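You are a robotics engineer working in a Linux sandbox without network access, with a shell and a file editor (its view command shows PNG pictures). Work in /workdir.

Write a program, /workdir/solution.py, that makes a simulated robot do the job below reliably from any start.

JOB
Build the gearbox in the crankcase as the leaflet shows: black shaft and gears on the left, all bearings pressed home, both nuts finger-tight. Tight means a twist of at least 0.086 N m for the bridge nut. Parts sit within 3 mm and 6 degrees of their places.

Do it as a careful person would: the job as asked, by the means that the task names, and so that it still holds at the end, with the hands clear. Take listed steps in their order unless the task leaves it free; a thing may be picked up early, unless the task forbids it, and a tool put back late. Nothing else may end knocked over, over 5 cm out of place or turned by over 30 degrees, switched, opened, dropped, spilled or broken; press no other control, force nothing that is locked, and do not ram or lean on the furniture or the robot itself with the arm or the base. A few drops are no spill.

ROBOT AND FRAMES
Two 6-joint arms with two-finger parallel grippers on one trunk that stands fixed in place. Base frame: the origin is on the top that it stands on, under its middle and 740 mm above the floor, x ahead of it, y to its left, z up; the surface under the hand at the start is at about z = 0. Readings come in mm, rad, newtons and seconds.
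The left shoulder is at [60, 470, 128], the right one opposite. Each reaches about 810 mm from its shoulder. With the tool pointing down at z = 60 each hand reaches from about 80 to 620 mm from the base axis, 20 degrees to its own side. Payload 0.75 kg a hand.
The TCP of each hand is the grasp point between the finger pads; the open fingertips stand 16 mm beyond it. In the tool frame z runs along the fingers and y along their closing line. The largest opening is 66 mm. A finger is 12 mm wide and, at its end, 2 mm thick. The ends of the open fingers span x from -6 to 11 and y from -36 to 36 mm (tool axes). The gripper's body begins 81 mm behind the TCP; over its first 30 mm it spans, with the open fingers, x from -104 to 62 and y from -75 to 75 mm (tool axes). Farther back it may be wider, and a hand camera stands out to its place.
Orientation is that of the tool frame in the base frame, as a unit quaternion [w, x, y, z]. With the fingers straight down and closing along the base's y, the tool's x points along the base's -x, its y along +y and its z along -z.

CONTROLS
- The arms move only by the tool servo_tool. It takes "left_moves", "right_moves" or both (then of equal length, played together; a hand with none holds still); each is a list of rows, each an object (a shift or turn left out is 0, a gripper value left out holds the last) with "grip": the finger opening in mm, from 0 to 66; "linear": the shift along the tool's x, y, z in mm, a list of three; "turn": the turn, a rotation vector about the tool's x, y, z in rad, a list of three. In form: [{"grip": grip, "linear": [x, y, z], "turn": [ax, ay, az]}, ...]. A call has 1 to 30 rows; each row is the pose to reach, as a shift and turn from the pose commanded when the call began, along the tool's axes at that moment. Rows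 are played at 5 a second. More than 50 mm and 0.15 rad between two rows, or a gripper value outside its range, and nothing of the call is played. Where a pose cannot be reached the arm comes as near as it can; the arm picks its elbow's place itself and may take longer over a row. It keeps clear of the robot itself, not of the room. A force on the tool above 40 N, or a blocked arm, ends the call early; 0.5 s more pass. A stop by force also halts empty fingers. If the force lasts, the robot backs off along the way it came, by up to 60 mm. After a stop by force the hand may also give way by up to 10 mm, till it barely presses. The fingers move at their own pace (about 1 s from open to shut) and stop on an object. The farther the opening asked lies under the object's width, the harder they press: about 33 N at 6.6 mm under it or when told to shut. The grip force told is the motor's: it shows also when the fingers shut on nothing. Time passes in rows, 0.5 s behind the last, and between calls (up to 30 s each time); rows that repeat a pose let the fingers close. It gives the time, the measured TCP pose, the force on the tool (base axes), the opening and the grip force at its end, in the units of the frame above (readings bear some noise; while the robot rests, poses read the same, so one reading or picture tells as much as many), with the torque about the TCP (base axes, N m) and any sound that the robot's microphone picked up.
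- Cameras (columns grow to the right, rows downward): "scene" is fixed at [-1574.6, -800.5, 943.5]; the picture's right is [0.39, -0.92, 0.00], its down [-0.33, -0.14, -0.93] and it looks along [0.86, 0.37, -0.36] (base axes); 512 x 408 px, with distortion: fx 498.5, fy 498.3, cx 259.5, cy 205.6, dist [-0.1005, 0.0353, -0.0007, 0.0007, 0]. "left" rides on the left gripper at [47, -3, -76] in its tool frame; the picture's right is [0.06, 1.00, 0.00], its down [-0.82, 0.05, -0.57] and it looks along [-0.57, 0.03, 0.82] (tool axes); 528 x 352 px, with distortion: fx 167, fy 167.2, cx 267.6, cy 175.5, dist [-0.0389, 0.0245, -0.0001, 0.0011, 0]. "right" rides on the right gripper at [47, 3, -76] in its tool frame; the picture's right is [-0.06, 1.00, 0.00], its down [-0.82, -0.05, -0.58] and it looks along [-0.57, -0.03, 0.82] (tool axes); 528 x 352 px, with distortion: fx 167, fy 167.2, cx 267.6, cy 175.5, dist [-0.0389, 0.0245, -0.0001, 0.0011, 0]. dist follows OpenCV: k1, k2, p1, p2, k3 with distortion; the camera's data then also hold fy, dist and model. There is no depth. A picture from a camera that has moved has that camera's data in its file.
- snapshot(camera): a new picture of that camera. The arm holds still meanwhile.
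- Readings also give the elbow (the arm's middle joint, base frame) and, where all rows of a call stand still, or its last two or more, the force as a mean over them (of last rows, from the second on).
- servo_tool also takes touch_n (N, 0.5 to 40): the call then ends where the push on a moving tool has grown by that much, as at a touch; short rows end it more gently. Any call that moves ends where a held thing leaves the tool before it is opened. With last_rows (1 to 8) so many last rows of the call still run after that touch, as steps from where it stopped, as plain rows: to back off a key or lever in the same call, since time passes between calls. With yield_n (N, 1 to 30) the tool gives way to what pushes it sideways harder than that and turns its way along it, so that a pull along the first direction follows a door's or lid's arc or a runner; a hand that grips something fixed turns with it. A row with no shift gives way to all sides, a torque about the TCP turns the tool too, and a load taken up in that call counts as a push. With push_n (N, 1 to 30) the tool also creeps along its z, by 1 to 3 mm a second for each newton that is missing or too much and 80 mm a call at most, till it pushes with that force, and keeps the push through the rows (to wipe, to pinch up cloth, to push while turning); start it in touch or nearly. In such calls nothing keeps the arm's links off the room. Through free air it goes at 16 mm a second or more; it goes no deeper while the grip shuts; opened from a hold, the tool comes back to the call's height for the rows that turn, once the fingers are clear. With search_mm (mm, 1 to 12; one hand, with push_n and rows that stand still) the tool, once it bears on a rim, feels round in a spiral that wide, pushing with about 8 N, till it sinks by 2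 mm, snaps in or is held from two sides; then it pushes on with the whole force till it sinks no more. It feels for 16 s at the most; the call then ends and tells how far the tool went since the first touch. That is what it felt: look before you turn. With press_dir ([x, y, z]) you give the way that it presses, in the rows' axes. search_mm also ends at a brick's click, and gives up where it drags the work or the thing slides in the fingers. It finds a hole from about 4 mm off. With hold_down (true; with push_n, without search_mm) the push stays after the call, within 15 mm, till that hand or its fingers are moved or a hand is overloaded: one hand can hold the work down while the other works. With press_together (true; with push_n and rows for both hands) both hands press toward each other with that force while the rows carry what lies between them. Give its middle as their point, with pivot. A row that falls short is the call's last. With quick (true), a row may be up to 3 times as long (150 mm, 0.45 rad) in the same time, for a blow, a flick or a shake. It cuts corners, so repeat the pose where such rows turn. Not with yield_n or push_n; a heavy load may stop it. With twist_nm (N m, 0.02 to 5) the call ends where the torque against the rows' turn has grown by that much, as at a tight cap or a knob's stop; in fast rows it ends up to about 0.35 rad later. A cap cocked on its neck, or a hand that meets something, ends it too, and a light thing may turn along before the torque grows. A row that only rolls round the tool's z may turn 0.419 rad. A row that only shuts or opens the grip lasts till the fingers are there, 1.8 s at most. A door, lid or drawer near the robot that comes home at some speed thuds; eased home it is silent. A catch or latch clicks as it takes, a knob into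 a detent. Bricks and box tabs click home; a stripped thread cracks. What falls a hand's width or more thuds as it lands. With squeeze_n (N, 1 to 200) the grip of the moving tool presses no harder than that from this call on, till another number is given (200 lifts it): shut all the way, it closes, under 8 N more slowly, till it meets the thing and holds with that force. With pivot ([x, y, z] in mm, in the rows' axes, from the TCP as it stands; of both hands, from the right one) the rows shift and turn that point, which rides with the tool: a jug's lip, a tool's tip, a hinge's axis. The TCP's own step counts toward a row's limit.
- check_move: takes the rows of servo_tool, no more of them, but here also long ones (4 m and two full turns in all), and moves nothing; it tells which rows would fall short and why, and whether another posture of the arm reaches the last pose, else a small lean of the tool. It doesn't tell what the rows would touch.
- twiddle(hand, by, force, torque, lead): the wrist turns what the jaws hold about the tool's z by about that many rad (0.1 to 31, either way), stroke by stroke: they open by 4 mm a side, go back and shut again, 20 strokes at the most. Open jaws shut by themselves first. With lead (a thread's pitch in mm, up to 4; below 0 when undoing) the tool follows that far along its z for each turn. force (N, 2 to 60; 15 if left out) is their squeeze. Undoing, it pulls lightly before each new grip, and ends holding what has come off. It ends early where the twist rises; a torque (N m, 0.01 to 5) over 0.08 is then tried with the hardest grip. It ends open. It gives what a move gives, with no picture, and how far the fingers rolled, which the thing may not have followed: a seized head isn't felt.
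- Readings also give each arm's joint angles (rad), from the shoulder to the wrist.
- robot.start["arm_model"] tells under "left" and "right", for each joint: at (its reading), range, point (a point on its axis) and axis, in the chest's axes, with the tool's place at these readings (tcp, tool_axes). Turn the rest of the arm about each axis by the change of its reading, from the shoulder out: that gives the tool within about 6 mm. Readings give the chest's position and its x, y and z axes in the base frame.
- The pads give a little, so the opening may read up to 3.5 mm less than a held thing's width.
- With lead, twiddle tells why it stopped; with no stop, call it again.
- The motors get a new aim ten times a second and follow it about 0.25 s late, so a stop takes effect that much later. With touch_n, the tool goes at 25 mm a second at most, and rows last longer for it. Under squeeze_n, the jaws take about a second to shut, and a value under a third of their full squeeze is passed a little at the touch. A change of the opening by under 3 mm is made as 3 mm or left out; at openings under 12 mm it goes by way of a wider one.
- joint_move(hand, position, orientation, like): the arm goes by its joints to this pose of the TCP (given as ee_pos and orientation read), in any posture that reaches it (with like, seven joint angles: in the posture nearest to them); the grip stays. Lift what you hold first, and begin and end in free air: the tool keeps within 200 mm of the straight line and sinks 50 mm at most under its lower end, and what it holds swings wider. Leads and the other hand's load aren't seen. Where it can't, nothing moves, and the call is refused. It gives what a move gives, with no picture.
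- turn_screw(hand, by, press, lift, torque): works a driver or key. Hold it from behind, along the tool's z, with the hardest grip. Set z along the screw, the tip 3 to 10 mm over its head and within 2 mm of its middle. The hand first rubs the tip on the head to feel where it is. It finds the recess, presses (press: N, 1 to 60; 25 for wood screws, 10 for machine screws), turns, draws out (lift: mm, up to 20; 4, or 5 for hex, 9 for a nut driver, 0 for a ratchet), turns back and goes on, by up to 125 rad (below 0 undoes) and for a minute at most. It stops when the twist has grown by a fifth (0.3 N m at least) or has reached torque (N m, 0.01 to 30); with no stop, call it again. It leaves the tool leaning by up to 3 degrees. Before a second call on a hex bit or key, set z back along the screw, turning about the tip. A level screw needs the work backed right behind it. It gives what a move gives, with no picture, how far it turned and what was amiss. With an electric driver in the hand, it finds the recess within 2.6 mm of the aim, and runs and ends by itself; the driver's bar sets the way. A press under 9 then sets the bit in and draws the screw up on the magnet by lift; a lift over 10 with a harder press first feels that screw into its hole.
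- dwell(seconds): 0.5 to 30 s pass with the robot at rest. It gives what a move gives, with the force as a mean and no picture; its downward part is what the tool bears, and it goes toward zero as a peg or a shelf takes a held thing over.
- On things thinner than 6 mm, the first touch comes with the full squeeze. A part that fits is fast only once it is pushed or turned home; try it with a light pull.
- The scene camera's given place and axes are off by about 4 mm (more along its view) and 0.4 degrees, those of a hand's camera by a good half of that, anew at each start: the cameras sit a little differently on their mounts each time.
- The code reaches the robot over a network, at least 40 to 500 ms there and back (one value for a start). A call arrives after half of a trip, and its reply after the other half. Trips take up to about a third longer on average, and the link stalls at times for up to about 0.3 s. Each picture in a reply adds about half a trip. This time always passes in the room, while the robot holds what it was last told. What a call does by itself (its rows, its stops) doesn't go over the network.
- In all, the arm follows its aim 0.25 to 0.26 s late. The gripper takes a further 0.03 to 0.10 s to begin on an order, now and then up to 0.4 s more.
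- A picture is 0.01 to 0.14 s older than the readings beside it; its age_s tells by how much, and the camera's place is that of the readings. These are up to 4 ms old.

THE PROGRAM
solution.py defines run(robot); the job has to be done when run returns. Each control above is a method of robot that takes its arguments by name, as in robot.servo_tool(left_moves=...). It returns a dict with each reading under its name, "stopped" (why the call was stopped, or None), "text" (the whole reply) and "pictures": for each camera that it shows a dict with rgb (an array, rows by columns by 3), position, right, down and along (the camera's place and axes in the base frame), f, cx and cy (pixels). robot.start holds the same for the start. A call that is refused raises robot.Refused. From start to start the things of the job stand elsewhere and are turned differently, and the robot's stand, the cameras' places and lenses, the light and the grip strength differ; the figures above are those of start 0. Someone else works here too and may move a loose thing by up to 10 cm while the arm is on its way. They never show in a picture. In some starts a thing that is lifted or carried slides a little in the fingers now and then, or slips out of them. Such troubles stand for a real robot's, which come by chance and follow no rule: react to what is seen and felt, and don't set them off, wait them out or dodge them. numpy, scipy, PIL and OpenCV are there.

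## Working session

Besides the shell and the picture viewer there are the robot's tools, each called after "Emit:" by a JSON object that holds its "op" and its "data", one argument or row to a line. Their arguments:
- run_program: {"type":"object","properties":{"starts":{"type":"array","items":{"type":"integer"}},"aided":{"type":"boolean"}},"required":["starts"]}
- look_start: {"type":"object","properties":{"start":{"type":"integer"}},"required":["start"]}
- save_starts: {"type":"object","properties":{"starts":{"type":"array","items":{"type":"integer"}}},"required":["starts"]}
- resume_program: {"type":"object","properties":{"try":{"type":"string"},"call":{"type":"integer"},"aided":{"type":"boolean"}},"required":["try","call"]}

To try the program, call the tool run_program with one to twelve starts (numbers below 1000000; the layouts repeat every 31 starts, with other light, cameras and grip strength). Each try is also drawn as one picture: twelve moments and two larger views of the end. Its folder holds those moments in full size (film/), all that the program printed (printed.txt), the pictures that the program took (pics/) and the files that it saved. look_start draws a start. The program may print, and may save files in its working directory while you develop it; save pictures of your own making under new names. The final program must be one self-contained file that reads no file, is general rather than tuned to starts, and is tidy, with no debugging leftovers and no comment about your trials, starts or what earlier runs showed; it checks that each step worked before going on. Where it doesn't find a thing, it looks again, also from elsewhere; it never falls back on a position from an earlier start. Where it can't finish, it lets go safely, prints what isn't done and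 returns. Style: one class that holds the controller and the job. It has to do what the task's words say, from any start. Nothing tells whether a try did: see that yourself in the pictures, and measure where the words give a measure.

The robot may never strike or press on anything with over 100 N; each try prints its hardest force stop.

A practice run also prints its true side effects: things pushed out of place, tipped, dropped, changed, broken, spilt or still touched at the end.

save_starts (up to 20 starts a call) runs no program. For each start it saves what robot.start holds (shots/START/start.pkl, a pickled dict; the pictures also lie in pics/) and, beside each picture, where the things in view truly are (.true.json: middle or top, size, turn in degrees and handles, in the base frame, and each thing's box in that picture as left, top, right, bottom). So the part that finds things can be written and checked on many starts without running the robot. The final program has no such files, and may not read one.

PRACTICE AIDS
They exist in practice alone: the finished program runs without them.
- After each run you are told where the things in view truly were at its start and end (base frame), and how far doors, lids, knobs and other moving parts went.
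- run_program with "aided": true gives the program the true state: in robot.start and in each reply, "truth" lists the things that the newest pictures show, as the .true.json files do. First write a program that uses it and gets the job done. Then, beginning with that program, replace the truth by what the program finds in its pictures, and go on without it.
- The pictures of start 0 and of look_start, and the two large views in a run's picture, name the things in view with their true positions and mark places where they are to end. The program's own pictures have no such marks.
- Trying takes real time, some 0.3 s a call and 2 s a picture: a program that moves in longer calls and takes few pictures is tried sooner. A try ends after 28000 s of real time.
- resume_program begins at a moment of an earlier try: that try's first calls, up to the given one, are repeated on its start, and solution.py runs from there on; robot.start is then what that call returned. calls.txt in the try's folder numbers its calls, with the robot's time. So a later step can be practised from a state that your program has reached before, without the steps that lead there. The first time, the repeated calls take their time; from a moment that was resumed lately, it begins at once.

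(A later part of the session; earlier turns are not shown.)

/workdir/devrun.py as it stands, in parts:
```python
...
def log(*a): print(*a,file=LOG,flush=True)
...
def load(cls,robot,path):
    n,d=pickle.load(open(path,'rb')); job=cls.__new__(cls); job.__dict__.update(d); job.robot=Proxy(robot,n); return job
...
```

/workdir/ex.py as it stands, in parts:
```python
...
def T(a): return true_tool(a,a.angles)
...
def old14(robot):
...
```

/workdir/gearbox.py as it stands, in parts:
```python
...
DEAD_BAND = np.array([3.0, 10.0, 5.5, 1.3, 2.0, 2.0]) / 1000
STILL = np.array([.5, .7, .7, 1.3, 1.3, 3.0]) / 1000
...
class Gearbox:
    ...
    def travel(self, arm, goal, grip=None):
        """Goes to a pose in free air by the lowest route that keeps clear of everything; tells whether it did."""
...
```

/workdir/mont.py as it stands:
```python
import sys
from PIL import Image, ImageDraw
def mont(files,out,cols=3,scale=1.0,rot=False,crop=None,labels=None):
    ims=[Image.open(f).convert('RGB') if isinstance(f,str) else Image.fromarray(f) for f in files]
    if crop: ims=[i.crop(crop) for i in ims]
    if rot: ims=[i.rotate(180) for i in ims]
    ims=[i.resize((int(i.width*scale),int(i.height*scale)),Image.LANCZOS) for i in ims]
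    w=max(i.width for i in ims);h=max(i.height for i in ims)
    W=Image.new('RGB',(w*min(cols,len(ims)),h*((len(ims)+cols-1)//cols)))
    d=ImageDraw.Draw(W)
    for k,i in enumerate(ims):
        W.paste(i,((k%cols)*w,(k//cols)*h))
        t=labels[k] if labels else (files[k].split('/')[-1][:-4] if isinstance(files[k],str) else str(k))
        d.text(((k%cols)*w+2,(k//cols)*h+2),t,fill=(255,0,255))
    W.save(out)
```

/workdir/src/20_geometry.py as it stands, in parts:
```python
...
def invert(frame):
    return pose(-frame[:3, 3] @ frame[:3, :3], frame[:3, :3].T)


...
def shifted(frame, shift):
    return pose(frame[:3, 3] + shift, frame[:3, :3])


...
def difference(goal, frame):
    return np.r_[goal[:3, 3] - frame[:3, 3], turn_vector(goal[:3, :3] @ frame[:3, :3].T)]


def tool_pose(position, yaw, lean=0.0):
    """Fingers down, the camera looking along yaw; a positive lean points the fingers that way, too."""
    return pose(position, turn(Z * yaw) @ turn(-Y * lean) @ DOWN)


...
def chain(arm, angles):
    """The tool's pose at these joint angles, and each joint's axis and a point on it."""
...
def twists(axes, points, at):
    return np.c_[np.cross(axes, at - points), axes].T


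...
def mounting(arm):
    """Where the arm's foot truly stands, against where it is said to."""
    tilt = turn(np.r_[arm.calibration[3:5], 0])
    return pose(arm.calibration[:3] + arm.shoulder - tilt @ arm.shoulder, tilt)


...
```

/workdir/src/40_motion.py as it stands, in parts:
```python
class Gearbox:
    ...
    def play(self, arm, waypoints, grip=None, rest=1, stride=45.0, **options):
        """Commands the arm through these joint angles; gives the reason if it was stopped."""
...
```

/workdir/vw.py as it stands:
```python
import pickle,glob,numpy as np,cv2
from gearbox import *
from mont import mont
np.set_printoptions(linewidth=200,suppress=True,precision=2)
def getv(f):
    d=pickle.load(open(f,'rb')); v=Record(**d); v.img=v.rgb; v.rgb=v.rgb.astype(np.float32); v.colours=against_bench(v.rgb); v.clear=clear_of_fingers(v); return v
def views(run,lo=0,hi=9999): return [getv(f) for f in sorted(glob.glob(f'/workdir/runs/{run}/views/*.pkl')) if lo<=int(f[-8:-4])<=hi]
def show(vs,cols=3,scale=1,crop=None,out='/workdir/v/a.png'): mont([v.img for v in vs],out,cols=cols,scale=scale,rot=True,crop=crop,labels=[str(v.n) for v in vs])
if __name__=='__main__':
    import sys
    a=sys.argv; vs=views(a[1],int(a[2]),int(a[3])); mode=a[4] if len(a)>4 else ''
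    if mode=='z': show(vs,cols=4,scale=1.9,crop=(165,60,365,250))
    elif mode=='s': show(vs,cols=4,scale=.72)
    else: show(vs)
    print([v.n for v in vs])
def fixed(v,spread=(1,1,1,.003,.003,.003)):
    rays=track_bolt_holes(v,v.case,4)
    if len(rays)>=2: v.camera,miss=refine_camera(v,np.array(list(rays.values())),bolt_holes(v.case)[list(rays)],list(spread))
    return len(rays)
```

View /workdir/v/a.png

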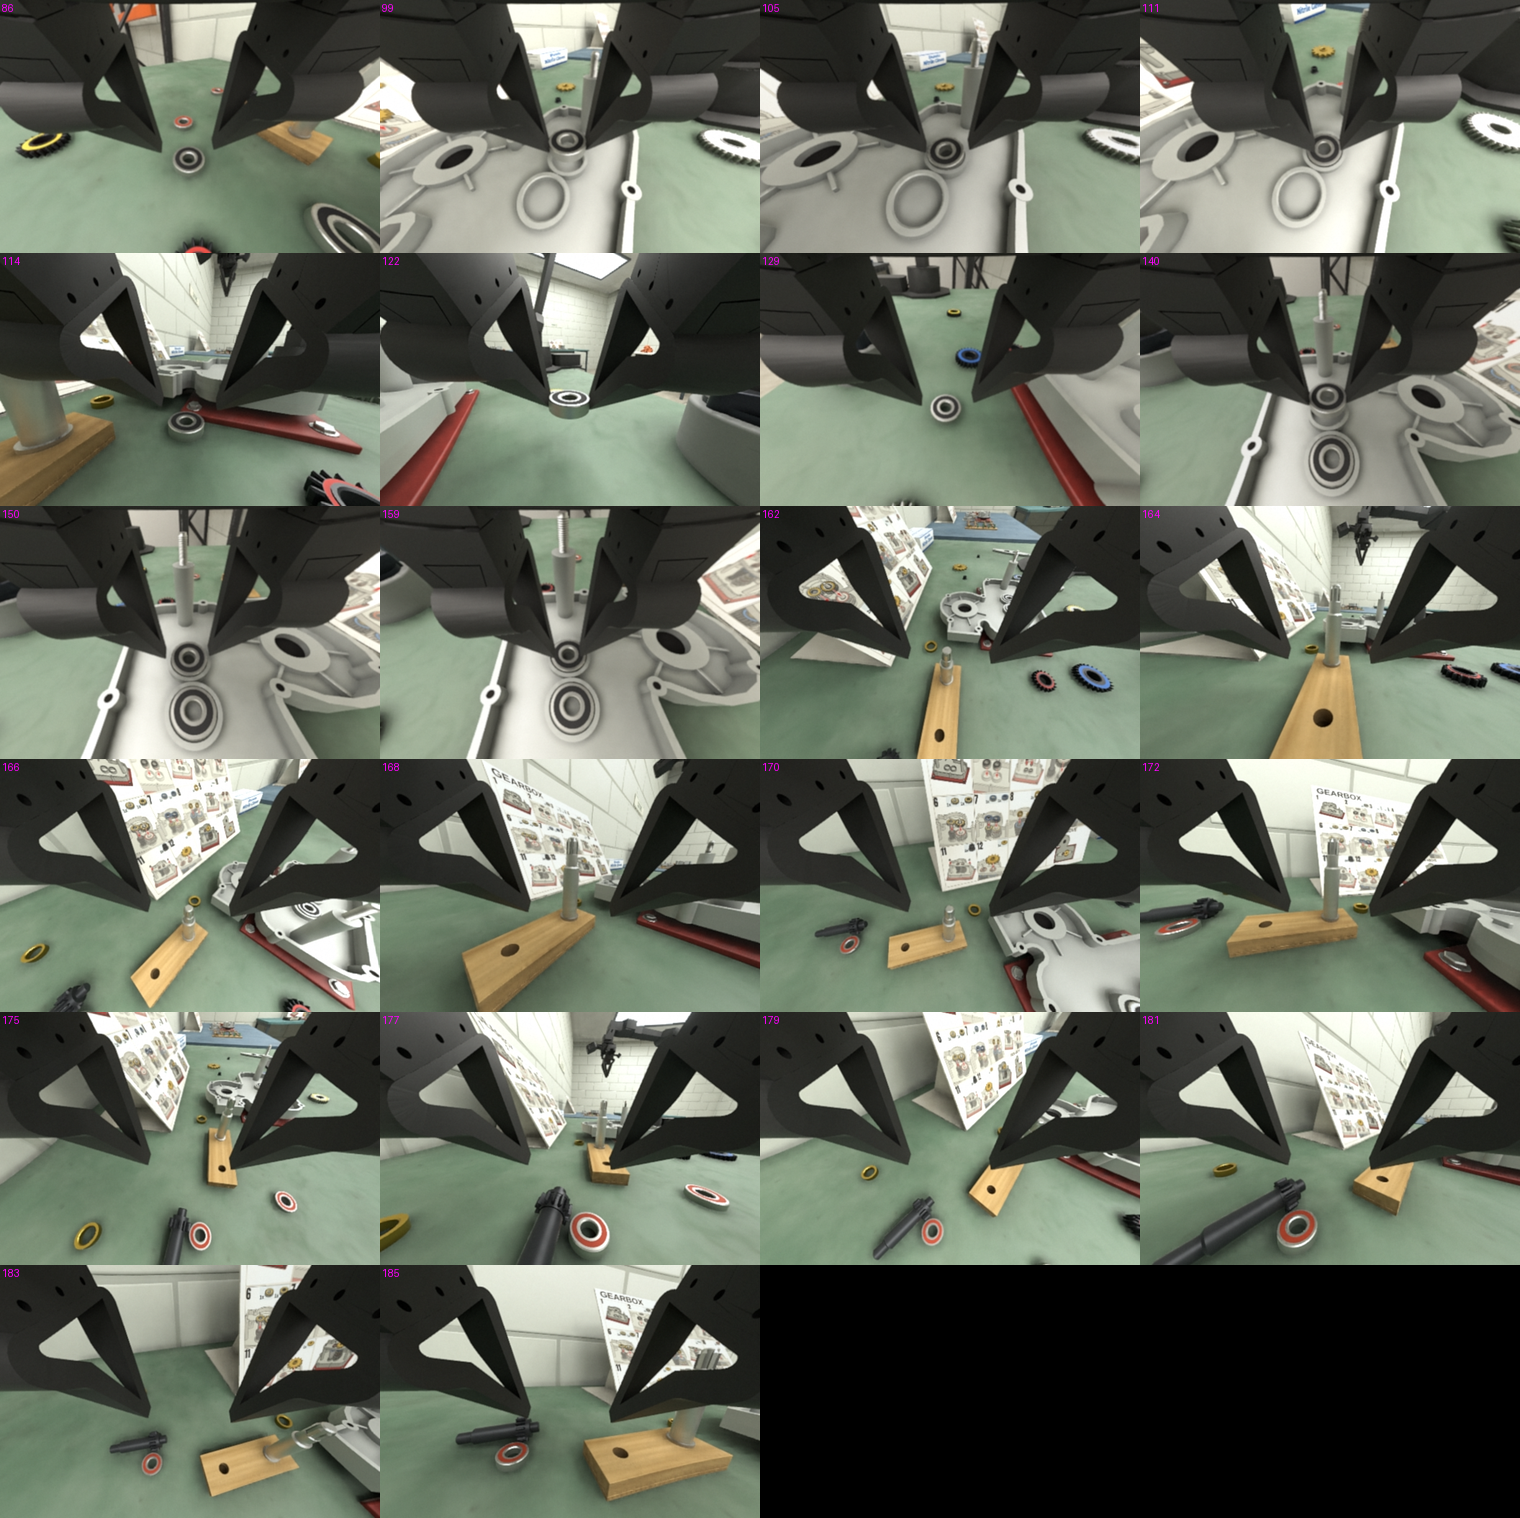

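```bash
cd /workdir; python3 - <<'E'
import sys; sys.path.insert(0,'/workdir')
from vw import *
for v in views('023_start14'):
    print(v.n,[(t['centre'],t['tilt']) for t in v.truth if 'main' in t['name']])
import glob
mont(sorted(glob.glob('runs/023_start14/film/*.png')),'v/a.png',cols=4,scale=.75)
E
grep -v "^left\|^chest\|^head\|elbow\|allow\|orient\|torque\|joint\|mean" runs/023_start14/texts.txt | tr '\n' ' ' | sed 's/###/\n/g; s/right_//g' | grep -v snapshot| sed -n '1,20p;42,66p' | cut -c1-150; grep -n "heard" runs/023_start14/texts.txt
```

```text
86 [([458.0, 136.0, 42.0], 0)]
99 [([458.0, 136.0, 42.0], 0)]
105 [([458.0, 136.0, 42.0], 0)]
111 [([458.0, 136.0, 42.0], 0)]
114 [([458.0, 136.0, 42.0], 0)]
122 [([458.0, 136.0, 42.0], 0)]
129 [([458.0, 136.0, 42.0], 0)]
140 [([458.0, 136.0, 42.0], 0)]
150 [([458.0, 136.0, 42.0], 0)]
159 [([458.0, 136.0, 42.0], 0)]
162 [([458.0, 136.0, 42.0], 0)]
164 [([465.0, 212.0, 12.0], 97)]
166 [([465.0, 212.0, 12.0], 97)]
168 [([465.0, 212.0, 12.0], 97)]
170 [([465.0, 212.0, 12.0], 97)]
172 [([465.0, 212.0, 12.0], 97)]
175 [([465.0, 212.0, 12.0], 97)]
177 [([465.0, 212.0, 12.0], 97)]
179 [([465.0, 212.0, 12.0], 97)]
181 [([465.0, 212.0, 12.0], 97)]
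183 [([465.0, 212.0, 12.0], 97)]
185 [([465.0, 212.0, 12.0], 97)]

 85 servo_tool {'moves': 21}   t: 212.7 ee_pos: [282.9, 73.2, 47.4] wrist_force: [-3.1, -7.4, 0.9] gripper_width: 44.0 grasp_force: 0.0 
 87 servo_tool {'moves': 3}   t: 214.9 ee_pos: [288.4, 74.5, 30.8] wrist_force: [0.2, 0.3, 2.9] gripper_width: 44.0 grasp_force: 0.1 
 88 servo_tool {'moves': 3}   t: 216.4 ee_pos: [284.2, 75.4, 29.4] wrist_force: [1.4, 5.1, 1.4] gripper_width: 44.0 grasp_force: 0.0 
 89 servo_tool {'moves': 3}   t: 217.9 ee_pos: [284.4, 76.0, 19.9] wrist_force: [-0.7, 1.4, 1.7] gripper_width: 44.0 grasp_force: 0.0 
 90 servo_tool {'moves': 3}   t: 219.4 ee_pos: [286.0, 75.2, 19.6] wrist_force: [0.8, 3.1, -1.7] gripper_width: 44.0 grasp_force: 0.0 
 91 servo_tool {'moves': 3}   t: 220.9 ee_pos: [284.4, 74.0, 23.3] wrist_force: [1.6, 3.9, -2.9] gripper_width: 44.0 grasp_force: 0.1 
 92 servo_tool {'moves': 3}   t: 222.4 ee_pos: [285.5, 76.1, 26.4] wrist_force: [-3.7, -8.1, -0.6] gripper_width: 44.0 grasp_force: 0.2 
 93 servo_tool {'moves': 3}   t: 223.9 ee_pos: [285.8, 75.6, 21.2] wrist_force: [-0.2, 0.4, 2.5] gripper_width: 44.0 grasp_force: 0.1 
 94 servo_tool {'moves': 3}   t: 225.4 ee_pos: [284.2, 75.5, 19.3] wrist_force: [-3.2, -9.1, 0.3] gripper_width: 44.0 grasp_force: 0.0 
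 95 servo_tool {'moves': 4}   t: 227.3 ee_pos: [284.1, 75.7, 19.3] wrist_force: [-1.4, -3.4, 1.2] gripper_width: 30.7 grasp_force: 32.0 
 96 servo_tool {'moves': 6}   t: 229.3 ee_pos: [284.2, 73.1, 46.2] wrist_force: [0.2, 0.7, -5.4] gripper_width: 30.7 grasp_force: 31.9 
 97 servo_tool {'moves': 20}   t: 234.3 ee_pos: [273.9, -169.7, 172.4] wrist_force: [3.8, 6.8, 0.9] gripper_width: 30.7 grasp_force: 32.0 
 98 servo_tool {'moves': 8}   t: 236.8 ee_pos: [273.4, -171.8, 76.4] wrist_force: [-0.2, 1.0, 2.2] gripper_width: 30.7 grasp_force: 32.0 
 100 servo_tool {'moves': 3}   t: 238.9 ee_pos: [274.6, -174.1, 61.0] wrist_force: [-0.8, 1.6, 1.7] gripper_width: 30.7 grasp_force: 32.4 
 101 servo_tool {'moves': 3}   t: 240.4 ee_pos: [275.2, -174.6, 60.3] wrist_force: [-0.5, -1.4, 0.6] gripper_width: 30.7 grasp_force: 32.1 
 102 servo_tool {'moves': 5}   t: 242.3 ee_pos: [275.3, -174.8, 56.3] wrist_force: [0.0, -0.4, 7.0] gripper_width: 30.7 grasp_force: 32.4 
 103 servo_tool {'moves': 3}   t: 244.4 ee_pos: [274.9, -174.9, 56.3] wrist_force: [1.0, 2.1, -0.2] gripper_width: 36.7 grasp_force: 0.0 
 104 servo_tool {'moves': 3}   t: 245.9 ee_pos: [275.1, -176.4, 63.5] wrist_force: [-0.5, -0.1, -2.5] gripper_width: 36.7 grasp_force: 0.1 
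 106 servo_tool {'moves': 2}   t: 248.1 ee_pos: [275.8, -175.1, 65.7] wrist_force: [1.7, 3.5, -0.7] gripper_width: 21.7 grasp_force: 0.1 
 132 servo_tool {'moves': 3}   t: 304.7 ee_pos: [124.6, -94.2, 30.0] wrist_force: [0.3, 1.7, -2.8] gripper_width: 43.7 grasp_force: 0.1 
 133 servo_tool {'moves': 3}   t: 306.2 ee_pos: [123.9, -95.0, 21.0] wrist_force: [-0.3, 0.8, 3.5] gripper_width: 43.7 grasp_force: 0.1 
 134 servo_tool {'moves': 3}   t: 307.7 ee_pos: [122.6, -94.6, 20.5] wrist_force: [-0.5, -3.0, 0.6] gripper_width: 43.7 grasp_force: 0.1 
 135 servo_tool {'moves': 3}   t: 309.2 ee_pos: [124.8, -94.8, 21.1] wrist_force: [-0.7, -2.5, -2.8] gripper_width: 43.7 grasp_force: 0.0 
 136 servo_tool {'moves': 3}   t: 310.7 ee_pos: [123.7, -93.9, 21.7] wrist_force: [-1.6, -5.1, 0.9] gripper_width: 43.7 grasp_force: 0.2 
 137 servo_tool {'moves': 4}   t: 312.6 ee_pos: [123.8, -93.6, 21.9] wrist_force: [0.1, -3.8, 0.2] gripper_width: 30.7 grasp_force: 31.8 
 138 servo_tool {'moves': 5}   t: 314.5 ee_pos: [122.8, -94.1, 56.6] wrist_force: [0.4, 0.1, -4.5] gripper_width: 30.7 grasp_force: 31.9 
 139 servo_tool {'moves': 10}   t: 317.4 ee_pos: [276.7, -132.2, 72.5] wrist_force: [-3.3, -4.5, 0.0] gripper_width: 30.7 grasp_force: 32.5 
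 141 servo_tool {'moves': 3}   t: 319.6 ee_pos: [275.0, -129.9, 64.5] wrist_force: [0.9, 1.4, 1.9] gripper_width: 30.7 grasp_force: 31.9 
 142 servo_tool {'moves': 3}   t: 321.0 ee_pos: [276.1, -132.4, 62.2] wrist_force: [-3.2, -5.1, -1.1] gripper_width: 30.7 grasp_force: 31.8 
 143 servo_tool {'moves': 3}   t: 322.5 ee_pos: [276.5, -131.9, 65.1] wrist_force: [-2.5, -3.3, -2.1] gripper_width: 30.7 grasp_force: 32.2 
 144 servo_tool {'moves': 3}   t: 324.0 ee_pos: [275.3, -131.0, 65.7] wrist_force: [2.4, 4.5, -2.2] gripper_width: 30.7 grasp_force: 32.3 
 145 servo_tool {'moves': 3}   t: 325.5 ee_pos: [277.6, -133.1, 63.6] wrist_force: [-3.2, -5.1, -1.6] gripper_width: 30.7 grasp_force: 32.0 
 146 servo_tool {'moves': 3}   t: 327.0 ee_pos: [275.2, -131.1, 63.8] wrist_force: [-3.1, -3.9, 0.6] gripper_width: 30.7 grasp_force: 31.9 
 147 servo_tool {'moves': 8}   t: 329.5 ee_pos: [277.4, -131.6, 58.6] wrist_force: [-2.4, -3.0, 5.7] gripper_width: 30.7 grasp_force: 31.9 
 148 servo_tool {'moves': 3}   t: 331.6 ee_pos: [277.0, -131.4, 58.6] wrist_force: [-0.8, -1.2, -0.7] gripper_width: 36.7 grasp_force: 0.0 
 149 servo_tool {'moves': 3}   t: 333.1 ee_pos: [276.2, -131.3, 65.8] wrist_force: [0.0, 0.4, -3.3] gripper_width: 36.7 grasp_force: 0.1 
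 151 servo_tool {'moves': 2}   t: 335.2 ee_pos: [276.5, -131.2, 66.6] wrist_force: [0.0, -0.1, -3.2] gripper_width: 21.7 grasp_force: 0.1 
 152 servo_tool {'moves': 4}   t: 336.9 ee_pos: [275.8, -129.7, 63.1] wrist_force: [-2.8, -4.3, 1.9] gripper_width: 21.8 grasp_force: 0.2 
 153 servo_tool {'moves': 3}   t: 338.4 ee_pos: [275.9, -129.9, 62.7] wrist_force: [-2.9, -3.5, 6.5] gripper_width: 21.8 grasp_force: 0.3 
 154 servo_tool {'moves': 3}   t: 339.9 ee_pos: [276.1, -130.1, 62.2] wrist_force: [0.0, 1.9, 16.5] gripper_width: 21.8 grasp_force: 0.0 
 155 servo_tool {'moves': 7}   t: 342.2 ee_pos: [276.2, -130.2, 62.2] wrist_force: [-2.6, -1.2, 21.2] gripper_width: 21.8 grasp_force: 0.4 
 156 servo_tool {'moves': 9}   t: 344.9 ee_pos: [276.1, -130.2, 62.2] wrist_force: [-1.7, -0.5, 29.4] gripper_width: 21.8 grasp_force: 0.9 
 157 servo_tool {'moves': 12}   t: 348.2 ee_pos: [274.5, -133.0, 57.1] wrist_force: [-1.4, -3.1, 2.2] gripper_width: 21.8 grasp_force: 0.8 heard: snap
 158 servo_tool {'moves': 3}   t: 349.7 ee_pos: [275.9, -131.6, 63.1] wrist_force: [-0.3, 0.9, -3.9] gripper_width: 21.7 grasp_force: 0.2 stops so far
481:heard: snap
1404:heard: snap
```

View /workdir/v/a.png

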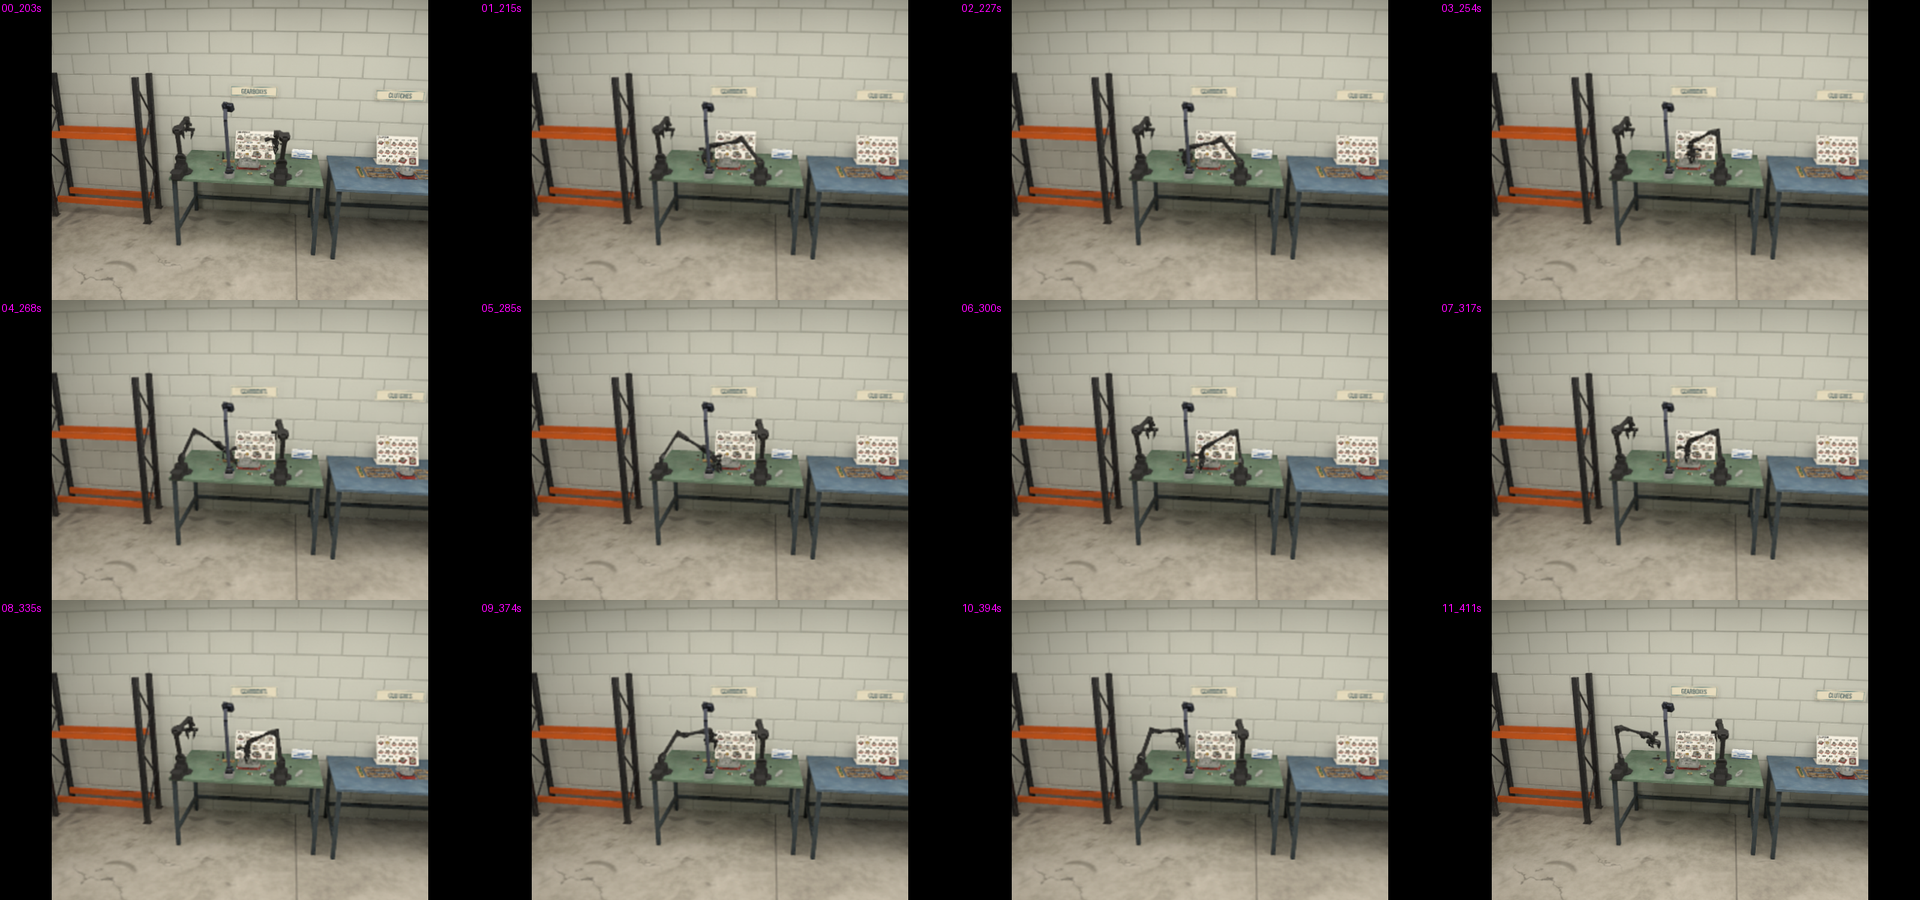

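```bash
cd /workdir
cat > solution.py <<'E'
import sys; sys.path.insert(0,'/workdir')
from ex import *
from scipy.optimize import lsq_linear
def creep(s,arm,goal,base=.004):
    tool,axes,points=chain(arm,arm.angles+arm.calibration[5:11]); J=twists(axes,points,tool[:3,3])
    err=difference(invert(mounting(arm))@goal,tool); w=np.array([1,1,.5,30,30,30])
    down=np.linalg.solve(J,[0,0,-1,0,0,0]); lo,hi=np.full(6,-np.inf),np.full(6,np.inf)
    for j in (1,2): (lo if down[j]>0 else hi)[j]=0
    if abs(np.linalg.solve(J,err)[0])<base: lo[0],hi[0]=-1e-9,1e-9
    dq=lsq_linear(J*w[:,None],err*w,(lo,hi),method='bvls').x
    start=arm.angles; lead=np.sign(dq)*DEAD_BAND*(np.abs(dq)>STILL)
    for j in (1,2): lead[j]=np.sign(down[j])*DEAD_BAND[j]*(1 if abs(dq[j])>STILL[j] else .7)
    st=s.play(arm,[start+lead,start+dq+lead],rest=1,stride=5)
    moved=arm.angles-start
    arm.command=arm.angles+np.where(np.abs(moved)>2*STILL,np.sign(moved)*DEAD_BAND,np.clip(arm.command-arm.angles,-DEAD_BAND,DEAD_BAND))
    return dq,moved
def run(robot):
    job=old14(robot); L,R=job.arms; rng=np.random.default_rng(1); A=[]
    for k in range(16):
        a=R if k<8 else L; r=[330,420,500,570][k%4]; az=rng.uniform(-.1,.5)*-a.sign
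        lean=[0,.1,.15,.35][k%4]; p=a.shoulder*(1,1,0)+(r*np.cos(az),r*np.sin(az),0)
        goal=tool_pose(p+Z*(rng.uniform(120,130) if a is L or r>500 else rng.uniform(50,130)),az+rng.uniform(-.5,.5),lean)
        if not job.travel(a,shifted(goal,25*Z)): log('no',k); continue
        E=[difference(T(a),shifted(goal,25*Z))]
        for h in (10,5,3,2,1,-6):
            dq,m=creep(job,a,shifted(goal,h*Z)); E.append(difference(T(a),shifted(goal,h*Z)))
            A.append((k,h,dq,m))
        E=np.array(E); rad=E[:,:2]@(np.cos(az),np.sin(az)); tan=E[:,:2]@(-np.sin(az),np.cos(az))
        log(a.side[0],r,'rad',rad,'tan',tan,'z',E[:,2],'tilt',np.degrees(E[-2,3:]))
    pickle.dump(A,open('A.pkl','wb'))
E
```

```text
(no output)
```

Emit:
{"op": "resume_program", "data": {
  "try": "008_start14",
  "call": 84
}}

```text
start 14: the program ran to its end; ended at 411 s after 113 calls; force stops 0; side effects: none; picture: runs/024_start14/film.png
truly, at the start (base frame, mm): main shaft middle [458.0, 136.0, 42.0], turned -152.0 degrees; output shaft middle [406.0, 35.0, 56.0], turned -90.0 degrees; white ringed silver gear middle [91.0, -311.0, 6.0], turned -103.0 degrees; red ringed black gear middle [244.0, 16.0, 6.0], turned -74.0 degrees; red ringed silver gear middle [297.0, -295.0, 6.0], turned 49.0 degrees; yellow ringed black gear middle [156.0, 198.0, 6.0], turned 27.0 degrees; yellow ringed silver gear middle [89.0, -182.0, 6.0], turned -163.0 degrees; blue ringed black gear middle [163.0, -2.0, 6.0], turned -61.0 degrees; blue ringed silver gear middle [190.0, -354.0, 6.0], turned 34.0 degrees; brass spacer middle [445.0, -29.0, 4.0], turned -43.0 degrees; bearing bridge middle [157.0, -640.0, 5.0], turned 161.0 degrees; front sprocket middle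 [407.0, -417.0, 6.0], turned -122.0 degrees; large bearing middle [333.0, -19.0, 5.0], turned -83.0 degrees; large bearing middle [283.0, 83.0, 5.0], turned 22.0 degrees; small bearing middle [313.0, 141.0, 4.0], turned -81.0 degrees; bridge nut middle [385.0, -333.0, 5.0], turned 109.0 degrees
truly, at the end (base frame, mm): main shaft middle [458.0, 136.0, 42.0], turned -152.0 degrees; output shaft middle [406.0, 35.0, 56.0], turned -90.0 degrees; white ringed silver gear middle [91.0, -311.0, 6.0], turned -103.0 degrees; red ringed black gear middle [244.0, 16.0, 6.0], turned -74.0 degrees; red ringed silver gear middle [297.0, -295.0, 6.0], turned 49.0 degrees; yellow ringed silver gear middle [89.0, -182.0, 6.0], turned -163.0 degrees; blue ringed silver gear middle [190.0, -354.0, 6.0], turned 34.0 degrees; brass spacer middle [445.0, -29.0, 4.0], turned -43.0 degrees; bearing bridge middle [157.0, -640.0, 5.0], turned 161.0 degrees; front sprocket middle [407.0, -417.0, 6.0], turned -122.0 degrees; large bearing middle [333.0, -19.0, 5.0], turned -83.0 degrees; large bearing middle [283.0, 83.0, 5.0], turned 22.0 degrees; small bearing middle [313.0, 141.0, 4.0], turned -81.0 degrees; bridge nut middle [385.0, -333.0, 5.0], turned 109.0 degrees; small bearing middle [436.0, 196.0, 4.0], turned 170.0 degrees; bridge nut middle [326.0, -561.0, 5.0], turned 166.0 degrees
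```

```bash
cd /workdir; cat runs/024_start14/log.txt; python3 -c "
import pickle,numpy as np
np.set_printoptions(precision=1,suppress=True,linewidth=200)
for k,h,d,m in pickle.load(open('runs/024_start14/A.pkl','rb'))[:30]: print(k,h,d*1e3,(m-d)*1e3)"
```

```text
r 330 rad [ 0.3 -1.  -0.1  0.3 -0.8 -0.6  2.6] tan [-0.6  0.5  0.6 -0.9  0.6  0.5 -1.2] z [-1.3 -1.1  0.7 -0.2 -1.6 -0.8  2.5] tilt [ 0.2  0.5 -0. ]
r 420 rad [-1.2  0.4  0.2 -0.4 -0.8 -0.6  2.8] tan [ 1.4 -1.8  0.8  1.  -1.  -1.  -0.3] z [-1.5  0.3  1.1 -0.1 -1.2 -0.2  1.6] tilt [-0.5 -0.1 -0.1]
r 500 rad [-2.9  3.1  0.5 -0.8 -1.   1.   0.8] tan [ 0.4  0.9 -0.5  1.   0.6 -0.6 -0.1] z [ 2.  -5.1 -0.9 -1.  -0.6 -0.2  1.4] tilt [-0.8  0.6  0.1]
r 570 rad [-3.2  1.2 -0.1 -0.2 -0.2 -1.2 -1. ] tan [-2.5  2.5 -0.6 -3.2  3.5 -3.3  1.9] z [-4.1  2.7 -0.8 -1.  -0.2 -3.1  3.1] tilt [-0.1  0.2  0. ]
r 330 rad [ 1.8 -0.9 -0.4 -0.7  0.2  0.3 -0. ] tan [ 0.2  0.4 -0.9  0.4  0.6  0.2 -1.4] z [ 0.9 -0.4 -1.1  0.5  0.1  0.3  0.2] tilt [-0.6 -0.3  0.2]
r 420 rad [-2.2  2.  -0.6  0.7  0.2  0.1  0.1] tan [ 2.8 -2.3  0.6  0.3  0.3 -1.2  0.4] z [-2.   2.  -0.2 -0.8 -0.1  0.3  1.4] tilt [-0.4 -0.2 -0.5]
r 500 rad [-2.   1.6  0.6 -0.3 -0.3 -0.   1.3] tan [-2.2  2.6 -1.4  0.6  0.5 -0.6 -0.3] z [-4.5  2.9  0.9  0.1 -1.8 -1.7  2.3] tilt [ 0.1 -0.1 -0.2]
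r 570 rad [-1.   0.7 -0.2  0.6  0.1 -0.3 -0.1] tan [ 2.4 -0.5 -0.6 -0.4 -0.3  0.3  0.5] z [-2.1  2.8  1.1 -7.9 -8.7 -9.1 -3.1] tilt [0.  1.  0.4]
l 330 rad [-1.7  0.9  0.   0.1  0.1 -0.1 -0. ] tan [-0.9  0.9  0.2  0.5 -0.3 -0.1  1. ] z [-2.1  0.5  0.1 -0.2 -0.7  0.   0.9] tilt [-0.2  0.2 -0. ]
l 420 rad [-1.2 -0.  -0.1  0.3  0.2 -1.   0.6] tan [-0.4 -0.5 -0.5  1.   0.6 -0.6  0. ] z [-1.4  1.1 -0.  -0.3 -1.6 -0.8  1.5] tilt [-0.4  0.4  0.2]
l 500 rad [ 0.3 -0.6 -0.7  0.8 -0.6 -0.9  1.7] tan [-2.1  1.7  1.2 -0.7 -0.5 -0.1 -0.2] z [-1.3 -2.3  1.6  0.5 -0.6  0.2  1. ] tilt [-0.4  0.4 -0.3]
l 570 rad [ 0.4 -0.2 -0.4 -0.3  0.4  0.2  0.2] tan [-2.8  3.2  1.2  0.8 -0.5 -0.5  0. ] z [-1.3 -1.3  1.7 -0.2 -1.5 -0.7  0.6] tilt [-0.4  0.2 -0.3]
l 330 rad [-0.4 -0.3 -0.3  0.6 -0.2 -0.5  0.8] tan [ 0.3 -0.7 -0.8  0.8 -0.3 -0.3 -0.2] z [ 0.4 -0.2  0.2  0.4 -0.7 -0.2  0.1] tilt [0.  0.2 0.1]
l 420 rad [-1.   0.2  0.1  0.1 -0.3  0.5 -0.3] tan [ 0.3  0.6  0.8 -0.5 -0.4 -0.4  1.1] z [-0.6  0.8 -0.6  0.3  0.2 -0.4  0.6] tilt [-0.2 -0.   0.1]
l 500 rad [-0.3  0.3  0.3 -0.5  0.3  0.6 -0.3] tan [-2.4  2.6 -0.5 -0.2  0.5  0.3  0.3] z [-1.1  1.3 -1.4 -0.   0.9 -0.3  0.8] tilt [ 0.1 -0.3  0.1]
l 570 rad [ 0.7  0.3 -0.4 -0.4  0.5 -0.8 -0.9] tan [-0.   0.5  0.2  0.1  0.1 -0.3 -0.4] z [-1.7  0.9 -1.2  0.5 -1.1 -7.  -0.3] tilt [-0.2  0.7 -0. ]
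0 10 [  0.    4.   42.8   3.3 -58.3  -0.3] [-0.  -1.   5.2  2.9 -4.4  0.2]
0 5 [  0.    7.4   5.3  -2.7 -12.5  -0.6] [ 0.5 -2.5  0.5  2.4 -0.2  0.7]
0 3 [ 0.   4.7  3.9 -3.1 -6.5 -0. ] [ 1.  -2.5  3.8 -6.4 -7.4  5.7]
0 2 [ 0.   2.3  0.   4.6  1.6 -4. ] [-0.2  5.8 -1.2  3.7  6.  -0.8]
0 1 [ 0.   0.   0.  -3.4 -4.4  0.6] [-0.5  1.1 -0.6  3.4  3.9 -1. ]
0 -6 [  0.    3.6  17.7  -2.5 -29.9   0.1] [  0.8   1.8 -10.9  -7.6   3.5   5.4]
1 10 [ -5.7  17.8  23.    5.2 -44.6  -3.1] [-5.7  0.8 -1.7  3.5 -0.9 -4.8]
1 5 [  5.8   6.7   9.2  -3.4 -14.1   4.6] [ 1.9 -2.8  0.4  0.1 -1.2  6.1]
1 3 [-0.   5.7  2.7 -4.8 -4.8 -1.7] [-0.7 -3.2  5.5  7.6 -6.2 -8.8]
1 2 [-0.   2.3  0.  -6.  -2.6  7.4] [ 0.1  3.1 -0.8 -6.4  4.7  4.8]
1 1 [-0.   0.   0.   6.1 -4.3 -4.5] [ 0.   0.7 -1.  -6.1  4.6  4.5]
1 -6 [ -0.    9.9  10.6   6.  -23.4  -4.1] [ 0.1  1.5 -7.3 -2.  -2.5  1.9]
2 10 [ -0.   25.7  16.8  -2.  -40.2   2.6] [  0.3  21.4 -18.2   4.1   4.5  -2.4]
2 5 [-0.   0.   0.  -5.  15.1  3.1] [-1.1  0.3  1.1  0.5 -3.8 -2.5]
2 3 [ 0.   0.   4.1  2.6 -3.6  0.1] [ 1.9  1.2  0.5  0.5  3.5 -3.3]
2 2 [-0.   0.   0.9 -5.4 -5.8  7. ] [-0.   0.   1.   3.1  3.9 -0.5]
2 1 [-0.   0.   2.5 -3.  -9.   0.4] [ 0.7  0.4  0.2 -5.2 -5.1  0.7]
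2 -6 [ -0.    0.   24.3   3.5 -30.1   0.8] [ -0.5   4.4 -12.9   1.1  13.8  -1.5]
3 10 [  9.8  13.1  15.4 -16.  -32.9   0.4] [  3.5   2.2 -11.9   2.6   6.7  -1.4]
3 5 [ -0.    0.2  24.5 -13.5 -21.8   9.6] [ 1.   1.6 -0.3 -7.1  0.2 -0.1]
3 3 [-4.5  0.   4.3 17.9 -5.4 -7.9] [-6.  -1.2  5.8  1.2 -5.9 -6.4]
3 2 [ 6.   0.1  0.  -1.1 -0.9  6.3] [ 6.5  1.3 -2.2 -1.3  3.5  7. ]
3 1 [-6.5  0.5  2.   1.3 -3.2 -7. ] [-6.  -0.7 11.   1.  -7.1 -6.8]
3 -6 [  6.    4.5   6.1  -0.7 -13.8   6.4] [ 3.4 -4.8 -2.6 -0.   8.3  3. ]
4 10 [ -0.   23.5  28.5  -0.9 -31.5  -0.5] [ 0.5  4.1 -3.   0.9  6.8 -2.1]
4 5 [ -0.    3.2  12.5  -1.8 -23.6   3. ] [ 0.3 -0.4  4.6 -5.6 -5.5 -0.8]
4 3 [-0.   2.7  0.   5.  -1.9  1.5] [-1.2 -1.4 -0.2  4.1  3.8  0.2]
4 2 [-0.   3.   1.9 -2.  -6.5 -2.1] [ 0.8  0.4 -0.9  1.9  0.2  2.9]
4 1 [-0.   0.9  3.  -3.3 -3.5 -1.4] [ 3.6 -1.4  0.6 -5.6 -2.6  2.2]
4 -6 [ -6.8  10.4  13.9  11.1 -21.   -7.2] [-5.7  0.9 -1.7  2.6  2.2 -1.1]
```

```bash
cd /workdir; for r in 009 010 011; do echo "== $r"; sed -n '3,30p' runs/${r}_start10/solution.py | cut -c1-200; head -24 runs/${r}_start10/log.txt | cut -c1-170; done; cat rd.py
```

```text
== 009
from gearbox import *
def run(robot):
    job=load(Gearbox,robot,'/workdir/runs/008_start10/state_0068.pkl'); keep_views(job)
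    L,R=job.arms
    for w in (66,45,25,0,66):
        job.play(L,[],grip=w,rest=7); job.look(L); log('own',job.robot.n,L.width)
    job.look_from(L,(300,190,235),-np.pi/2,.85)
    for yaw,w in ((np.pi/2,66),(0,66),(-np.pi/2+.3,66),(np.pi,66),(np.pi/2,25)):
        job.play(R,[joint_angles(R,tool_pose((300,-50,200),yaw))],grip=w,rest=6); job.look(L); log('other',job.robot.n,R.width)
    job.play(R,[],grip=66); job.park(R)
    g=np.random.default_rng(0)
    for p,yaw in (((276,70,175),-1.3),((276,29,170),-1.9),((340,212,60),-.5),((200,320,50),-2),((400,400,50),.3)):
        job.play(L,[joint_angles(L,tool_pose((p[0],p[1],180),yaw))])
        for k in range(4):
            goal=tool_pose(p+(g.uniform(-1.5,1.5,3) if k>1 else 0),yaw)
            job.settle(L,goal,tries=1); e=difference(goal,true_tool(L,L.angles)); log(p,k,e[:3],np.degrees(e[3:]),(joint_angles(L,goal)-L.angles)*1000)
        q=joint_angles(L,shifted(goal,-25*Z)); job.play(L,[q+friction_lead(L,q,-Z)],stride=6,rest=2); e=difference(shifted(goal,-25*Z),true_tool(L,L.angles)); log('  descent',e[:3],np.degrees(e[3:]),L
        job.play(L,[joint_angles(L,tool_pose((p[0],p[1],180),yaw))])
    save(job)
own 70 66.0
own 72 45.1
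own 74 25.0
own 76 0.0
own 78 65.6
other 82 66.0
other 84 66.0
other 86 66.0
other 89 66.0
other 91 24.7
== 010
from gearbox import *
def run(robot):
    job=load(Gearbox,robot,'/workdir/runs/008_start10/state_0068.pkl'); keep_views(job)
    L,R=job.arms
    g=np.random.default_rng(0)
    def err(goal):
        e=difference(goal,true_tool(L,L.angles)); return e[:3],np.degrees(e[3:])
    for p,yaw in (((276,70,175),-1.3),((276,29,170),-1.9),((270,300,60),-.5),((200,400,50),-2),((330,470,50),.3)):
        p=np.array(p,float)
        job.play(L,[joint_angles(L,tool_pose((p[0],p[1],180),yaw))])
        for k in range(4):
            goal=tool_pose(p+(g.uniform(-1.5,1.5,3) if k>1 else 0),yaw)
            job.settle(L,goal,tries=1); log(p,k,*err(goal),(joint_angles(L,goal)-L.angles)*1000)
        job.call('dwell',seconds=2); log('  dwell',*err(goal))
        q=joint_angles(L,shifted(goal,-25*Z)); job.play(L,[q+friction_lead(L,q,-Z)],stride=6,rest=2); log('  descent',*err(shifted(goal,-25*Z)),L.force)
        if p[2]<100:
            low=shifted(goal,-(p[2]+5)*Z); q=joint_angles(L,low)
            s=job.play(L,[q+friction_lead(L,q,-Z)],stride=3,touch_n=5); log('  touch',s,true_tool(L,L.angles)[:3,3],*err(low),L.force)
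            job.play(L,[],rest=4); log('  hold',true_tool(L,L.angles)[:3,3],L.force)
            for k in range(4):
                q=joint_angles(L,shifted(true_tool(L,L.command),4*Z)); job.play(L,[q],rest=2); log('  up4',true_tool(L,L.angles)[:3,3],L.force)
        job.play(L,[joint_angles(L,tool_pose((p[0],p[1],180),yaw))])
    save(job)
[276.  70. 175.] 0 [-1.75 -2.55  8.02] [-1.65  0.29 -0.37] [ -2.03 -13.6   -6.23  18.1   -3.16  -9.46]
[276.  70. 175.] 1 [0.22 1.07 1.36] [ 0.07 -0.11  0.08] [-0.6  -3.29  0.48 -2.2   2.93  0.92]
[276.  70. 175.] 2 [ 0.85 -0.11 -0.54] [-0.   -0.2   0.08] [-0.16  0.71  0.7  -3.09 -3.09  1.43]
[276.  70. 175.] 3 [-1.54 -0.76 -0.58] [ 0.11  0.14 -0.01] [ 3.21  2.02 -1.18  1.3   2.06  2.94]
  dwell [-1.54 -0.86 -0.1 ] [ 0.05  0.05 -0.01]
  descent [-1.72 -0.69  0.92] [ 0.1   0.16 -0.45] [ 0.4 -1.5  2.2]
[276.  29. 170.] 0 [0.95 0.25 0.64] [-0.17 -0.06 -0.03] [-2.12 -1.81  0.87  0.4  -2.14 -2.66]
[276.  29. 170.] 1 [-0.84  0.34  0.05] [-0.07  0.01 -0.03] [ 0.96 -3.8   6.08  0.63 -3.34  0.45]
[276.  29. 170.] 2 [ 0.91 -0.56  0.58] [-0.14  0.1  -0.04] [-2.26  2.59 -6.17  2.69  2.12 -2.9 ]
[276.  29. 170.] 3 [-0.5   0.49 -0.6 ] [ 0.28  0.11 -0.04] [ 0.64  1.66 -0.74 -0.39  4.35 -0.07]
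  dwell [-0.59  0.19 -0.9 ] [ 0.28  0.11 -0.04]
  descent [-1.12 -0.73  0.06] [0.03 0.07 0.  ] [-0.3 -0.6  3.3]
[270. 300.  60.] 0 [2.34 0.59 1.14] [ 0.42 -0.41  0.36] [  0.32   1.34  -6.21 -12.54   3.9   13.9 ]
[270. 300.  60.] 1 [-0.76  0.06  0.47] [-0.12 -0.04 -0.38] [ 0.78 -4.12  2.66  1.37 -0.42 -6.56]
[270. 300.  60.] 2 [ 0.39 -0.02  0.86] [ 0.12 -0.1   0.21] [ 1.17 -0.96 -2.47 -3.42  3.36  6.9 ]
[270. 300.  60.] 3 [-1.3   0.32 -1.17] [0.18 0.12 0.1 ] [ 3.01  1.06  3.59 -1.42 -1.06  5.64]
  dwell [-0.89  0.03 -0.69] [0.16 0.01 0.1 ]
  descent [0.33 0.02 0.18] [-0.06 -0.02  0.22] [ 0.4 -0.8  2.1]
92 STOPPED servo_tool stopped in row 9 (left hand): the force on the tool changed by as much as was asked; the commanded pose now lies on the row's line, as far along as 
  touch stopped in row 9 (left hand): the force on the tool changed by as much as was asked; the commanded pose now lies on the row's line, as far along as the tool got [
  hold [267.49 301.23  17.21] [-0.1 -0.7  0.7]
  up4 [265.83 302.67  17.31] [ 0.4  0.4 -3.6]
  up4 [264.48 303.51  20.43] [ 0.9  0.3 -3.5]
  up4 [264.74 303.26  23.73] [ 0.4  0.1 -4.5]
== 011
from gearbox import *
np.set_printoptions(precision=1)
def run(robot):
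    job=load(Gearbox,robot,'/workdir/runs/008_start10/state_0068.pkl')
    L,R=job.arms
    q0=joint_angles(L,tool_pose((276,90,180),-1.3)); job.play(L,[q0],rest=4)
    def rd():
        p=job.robot.snapshot(camera='left')['pictures']['left']; return solve_chain(L,camera_of(p)@invert(L.mount),L.angles)
    sc=np.array([1,1.5,1.5,1,1,1])/1000
    for c in [0,20,23,26,29,32,35,32,29,26,23,20,17,14,11,8,5,2,-1,2,5,8,11,14,17,20,23,26]:
        job.play(L,[q0+c*sc],rest=1); a=L.angles.copy(); b=rd(); log(c,'slack',(q0+c*sc-a)*1000,(q0+c*sc-b)*1000,'pos',(b-q0)*1000)
    for c in [-30,26,-30,26]:
        job.play(L,[q0+c*sc],rest=0); log(c,'step',job.robot.t,(q0+c*sc-L.angles)*1000)
        for k in range(3): log('    ',(q0+c*sc-rd())*1000)
        job.call('dwell',seconds=3); log('    dwell',job.robot.t,(q0+c*sc-rd())*1000)
0 slack [ -3.2  -5.9   9.2  13.7 -19.2  -7.4] [ -1.5  -8.   11.8  11.6 -19.2  -6. ] pos [  1.5   8.  -11.8 -11.6  19.2   6. ]
20 slack [-5.6 -0.5 11.9 21.6 -6.3 -7.7] [-4.2 -2.  14.1 19.6 -7.3 -5.6] pos [24.2 32.  15.9  0.4 27.3 25.6]
23 slack [-2.4 -4.5 10.7 15.8 -7.1 -5.3] [-0.7 -6.8 13.3 13.4 -6.7 -1.9] pos [23.7 41.3 21.2  9.6 29.7 24.9]
26 slack [-1.5 -1.1  6.1 18.  -4.6 -4.3] [-0.1 -2.   6.3 15.6 -3.4 -1.6] pos [26.1 41.  32.7 10.4 29.4 27.6]
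29 slack [ 2.6 -0.6  7.6 13.  -1.9  0.6] [ 2.2 -2.6  8.7 13.3 -2.2  0.3] pos [26.8 46.1 34.8 15.7 31.2 28.7]
32 slack [ 0.4 -4.3  5.  14.9 -3.3 -3. ] [ 1.4 -6.4  7.  13.9 -4.  -2. ] pos [30.6 54.4 41.  18.1 36.  34. ]
35 slack [ 0.9 -1.3  5.7 16.7 -1.3 -4. ] [ 1.2 -2.8  7.8 16.8 -1.6 -3.5] pos [33.8 55.3 44.7 18.2 36.6 38.5]
32 slack [-1.8 -5.9 -0.3 13.7 -2.6 -6.7] [-1.5 -9.3  3.  14.3 -3.3 -6. ] pos [33.5 57.3 45.  17.7 35.3 38. ]
29 slack [ -4.4 -10.2  -3.   11.7  -5.9  -9.4] [ -3.1 -12.3  -0.9  11.3  -6.   -7.1] pos [32.1 55.8 44.4 17.7 35.  36.1]
26 slack [ -3.1 -15.8  -3.7  12.6  -4.3  -8.2] [ -2.3 -16.5  -2.8  12.   -4.5  -6.9] pos [28.3 55.5 41.8 14.  30.5 32.9]
23 slack [ -5.6 -18.9  -6.1  12.4  -5.4  -8.2] [ -4.2 -21.5  -2.3  11.2  -6.8  -7. ] pos [27.2 56.  36.8 11.8 29.8 30. ]
20 slack [ -3.3 -22.5  -8.   10.6  -5.7  -6.1] [ -2.2 -25.1  -4.9   9.3  -6.5  -4.7] pos [22.2 55.1 34.9 10.7 26.5 24.7]
17 slack [ -5.  -25.7  -7.6  12.   -5.8  -8.2] [ -3.  -26.5  -3.9  12.3  -5.2  -4.5] pos [20.  52.  29.4  4.7 22.2 21.5]
14 slack [ -6.6 -29.5  -2.9  15.3 -10.6  -7.7] [ -4.3 -28.4  -2.2  14.1  -8.6  -4.7] pos [18.3 49.4 23.2 -0.1 22.6 18.7]
11 slack [ -6.1 -22.8  -8.9  13.8  -1.7  -7.5] [ -5.5 -25.   -6.6  12.6  -2.4  -4.7] pos [16.5 41.5 23.1 -1.6 13.4 15.7]
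8 slack [ -7.7 -26.9  -7.6  14.4  -8.1  -7.8] [ -6.2 -27.1  -7.2  13.9  -6.3  -5.8] pos [14.2 39.1 19.2 -5.9 14.3 13.8]
5 slack [ -8.2 -24.9  -7.9  13.7  -2.9  -8.5] [ -6.3 -27.4  -4.2  12.   -3.9  -6.1] pos [11.3 34.9 11.7 -7.   8.9 11.1]
2 slack [ -5.7 -28.3  -5.8  14.1  -6.2  -6.3] [ -5.4 -30.3  -2.5  12.8  -6.3  -5. ] pos [  7.4  33.3   5.5 -10.8   8.3   7. ]
-1 slack [ -5.1 -26.3  -8.6  14.3  -5.5  -5.9] [ -3.7 -27.4  -6.8  12.2  -4.3  -3.5] pos [  2.7  25.9   5.3 -13.2   3.3   2.5]
2 slack [ -1.4 -19.7  -4.8  15.5  -3.   -1.9] [ -0.3 -22.   -1.3  13.9  -5.3  -0.2] pos [  2.3  25.    4.3 -11.9   7.3   2.2]
5 slack [  1.1 -15.4   1.3  16.7  -0.7  -0.8] [  2.  -17.4   3.7  16.1  -1.1   1.3] pos [  3.   24.9   3.8 -11.1   6.1   3.7]
8 slack [ -0.5 -12.5   6.9  15.5  -6.4  -1.9] [  0.3 -13.1   6.1  14.9  -3.4  -0.8] pos [ 7.7 25.1  5.9 -6.9 11.4  8.8]
11 slack [-0.3 -7.4  4.6 16.8 -0.8 -2.8] [-0.  -8.   5.4 16.5 -0.7 -1.6] pos [11.  24.5 11.1 -5.5 11.7 12.6]
14 slack [ 1.7 -6.2  3.9 14.8 -4.8 -1.9] [ 2.9 -8.4  4.9 13.5 -3.  -0.2] pos [11.1 29.4 16.1  0.5 17.  14.2]
import re,numpy as np,pickle
from gearbox import *
np.set_printoptions(precision=2,suppress=True,linewidth=220)
def replies(run,side='left'):
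    for b in open(f'/workdir/runs/{run}/texts.txt').read().split('### ')[1:]:
        if side+'_ee_pos' not in b: continue
        g=lambda k:np.array(eval(re.search(k+r': (.*)',b).group(1)))
        w,x,y,z=g(side+'_orientation')
        yield Record(n=int(b.split()[0]),t=float(g('t')),T=pose(g(side+'_ee_pos'),Rotation.from_quat([x,y,z,w]).as_matrix()),F=g(side+'_wrist_force'),M=g(side+'_torque'),q=g(side+'_joint angles')[JOINTS],elbow=g(side+'_elbow'),text=b)
```

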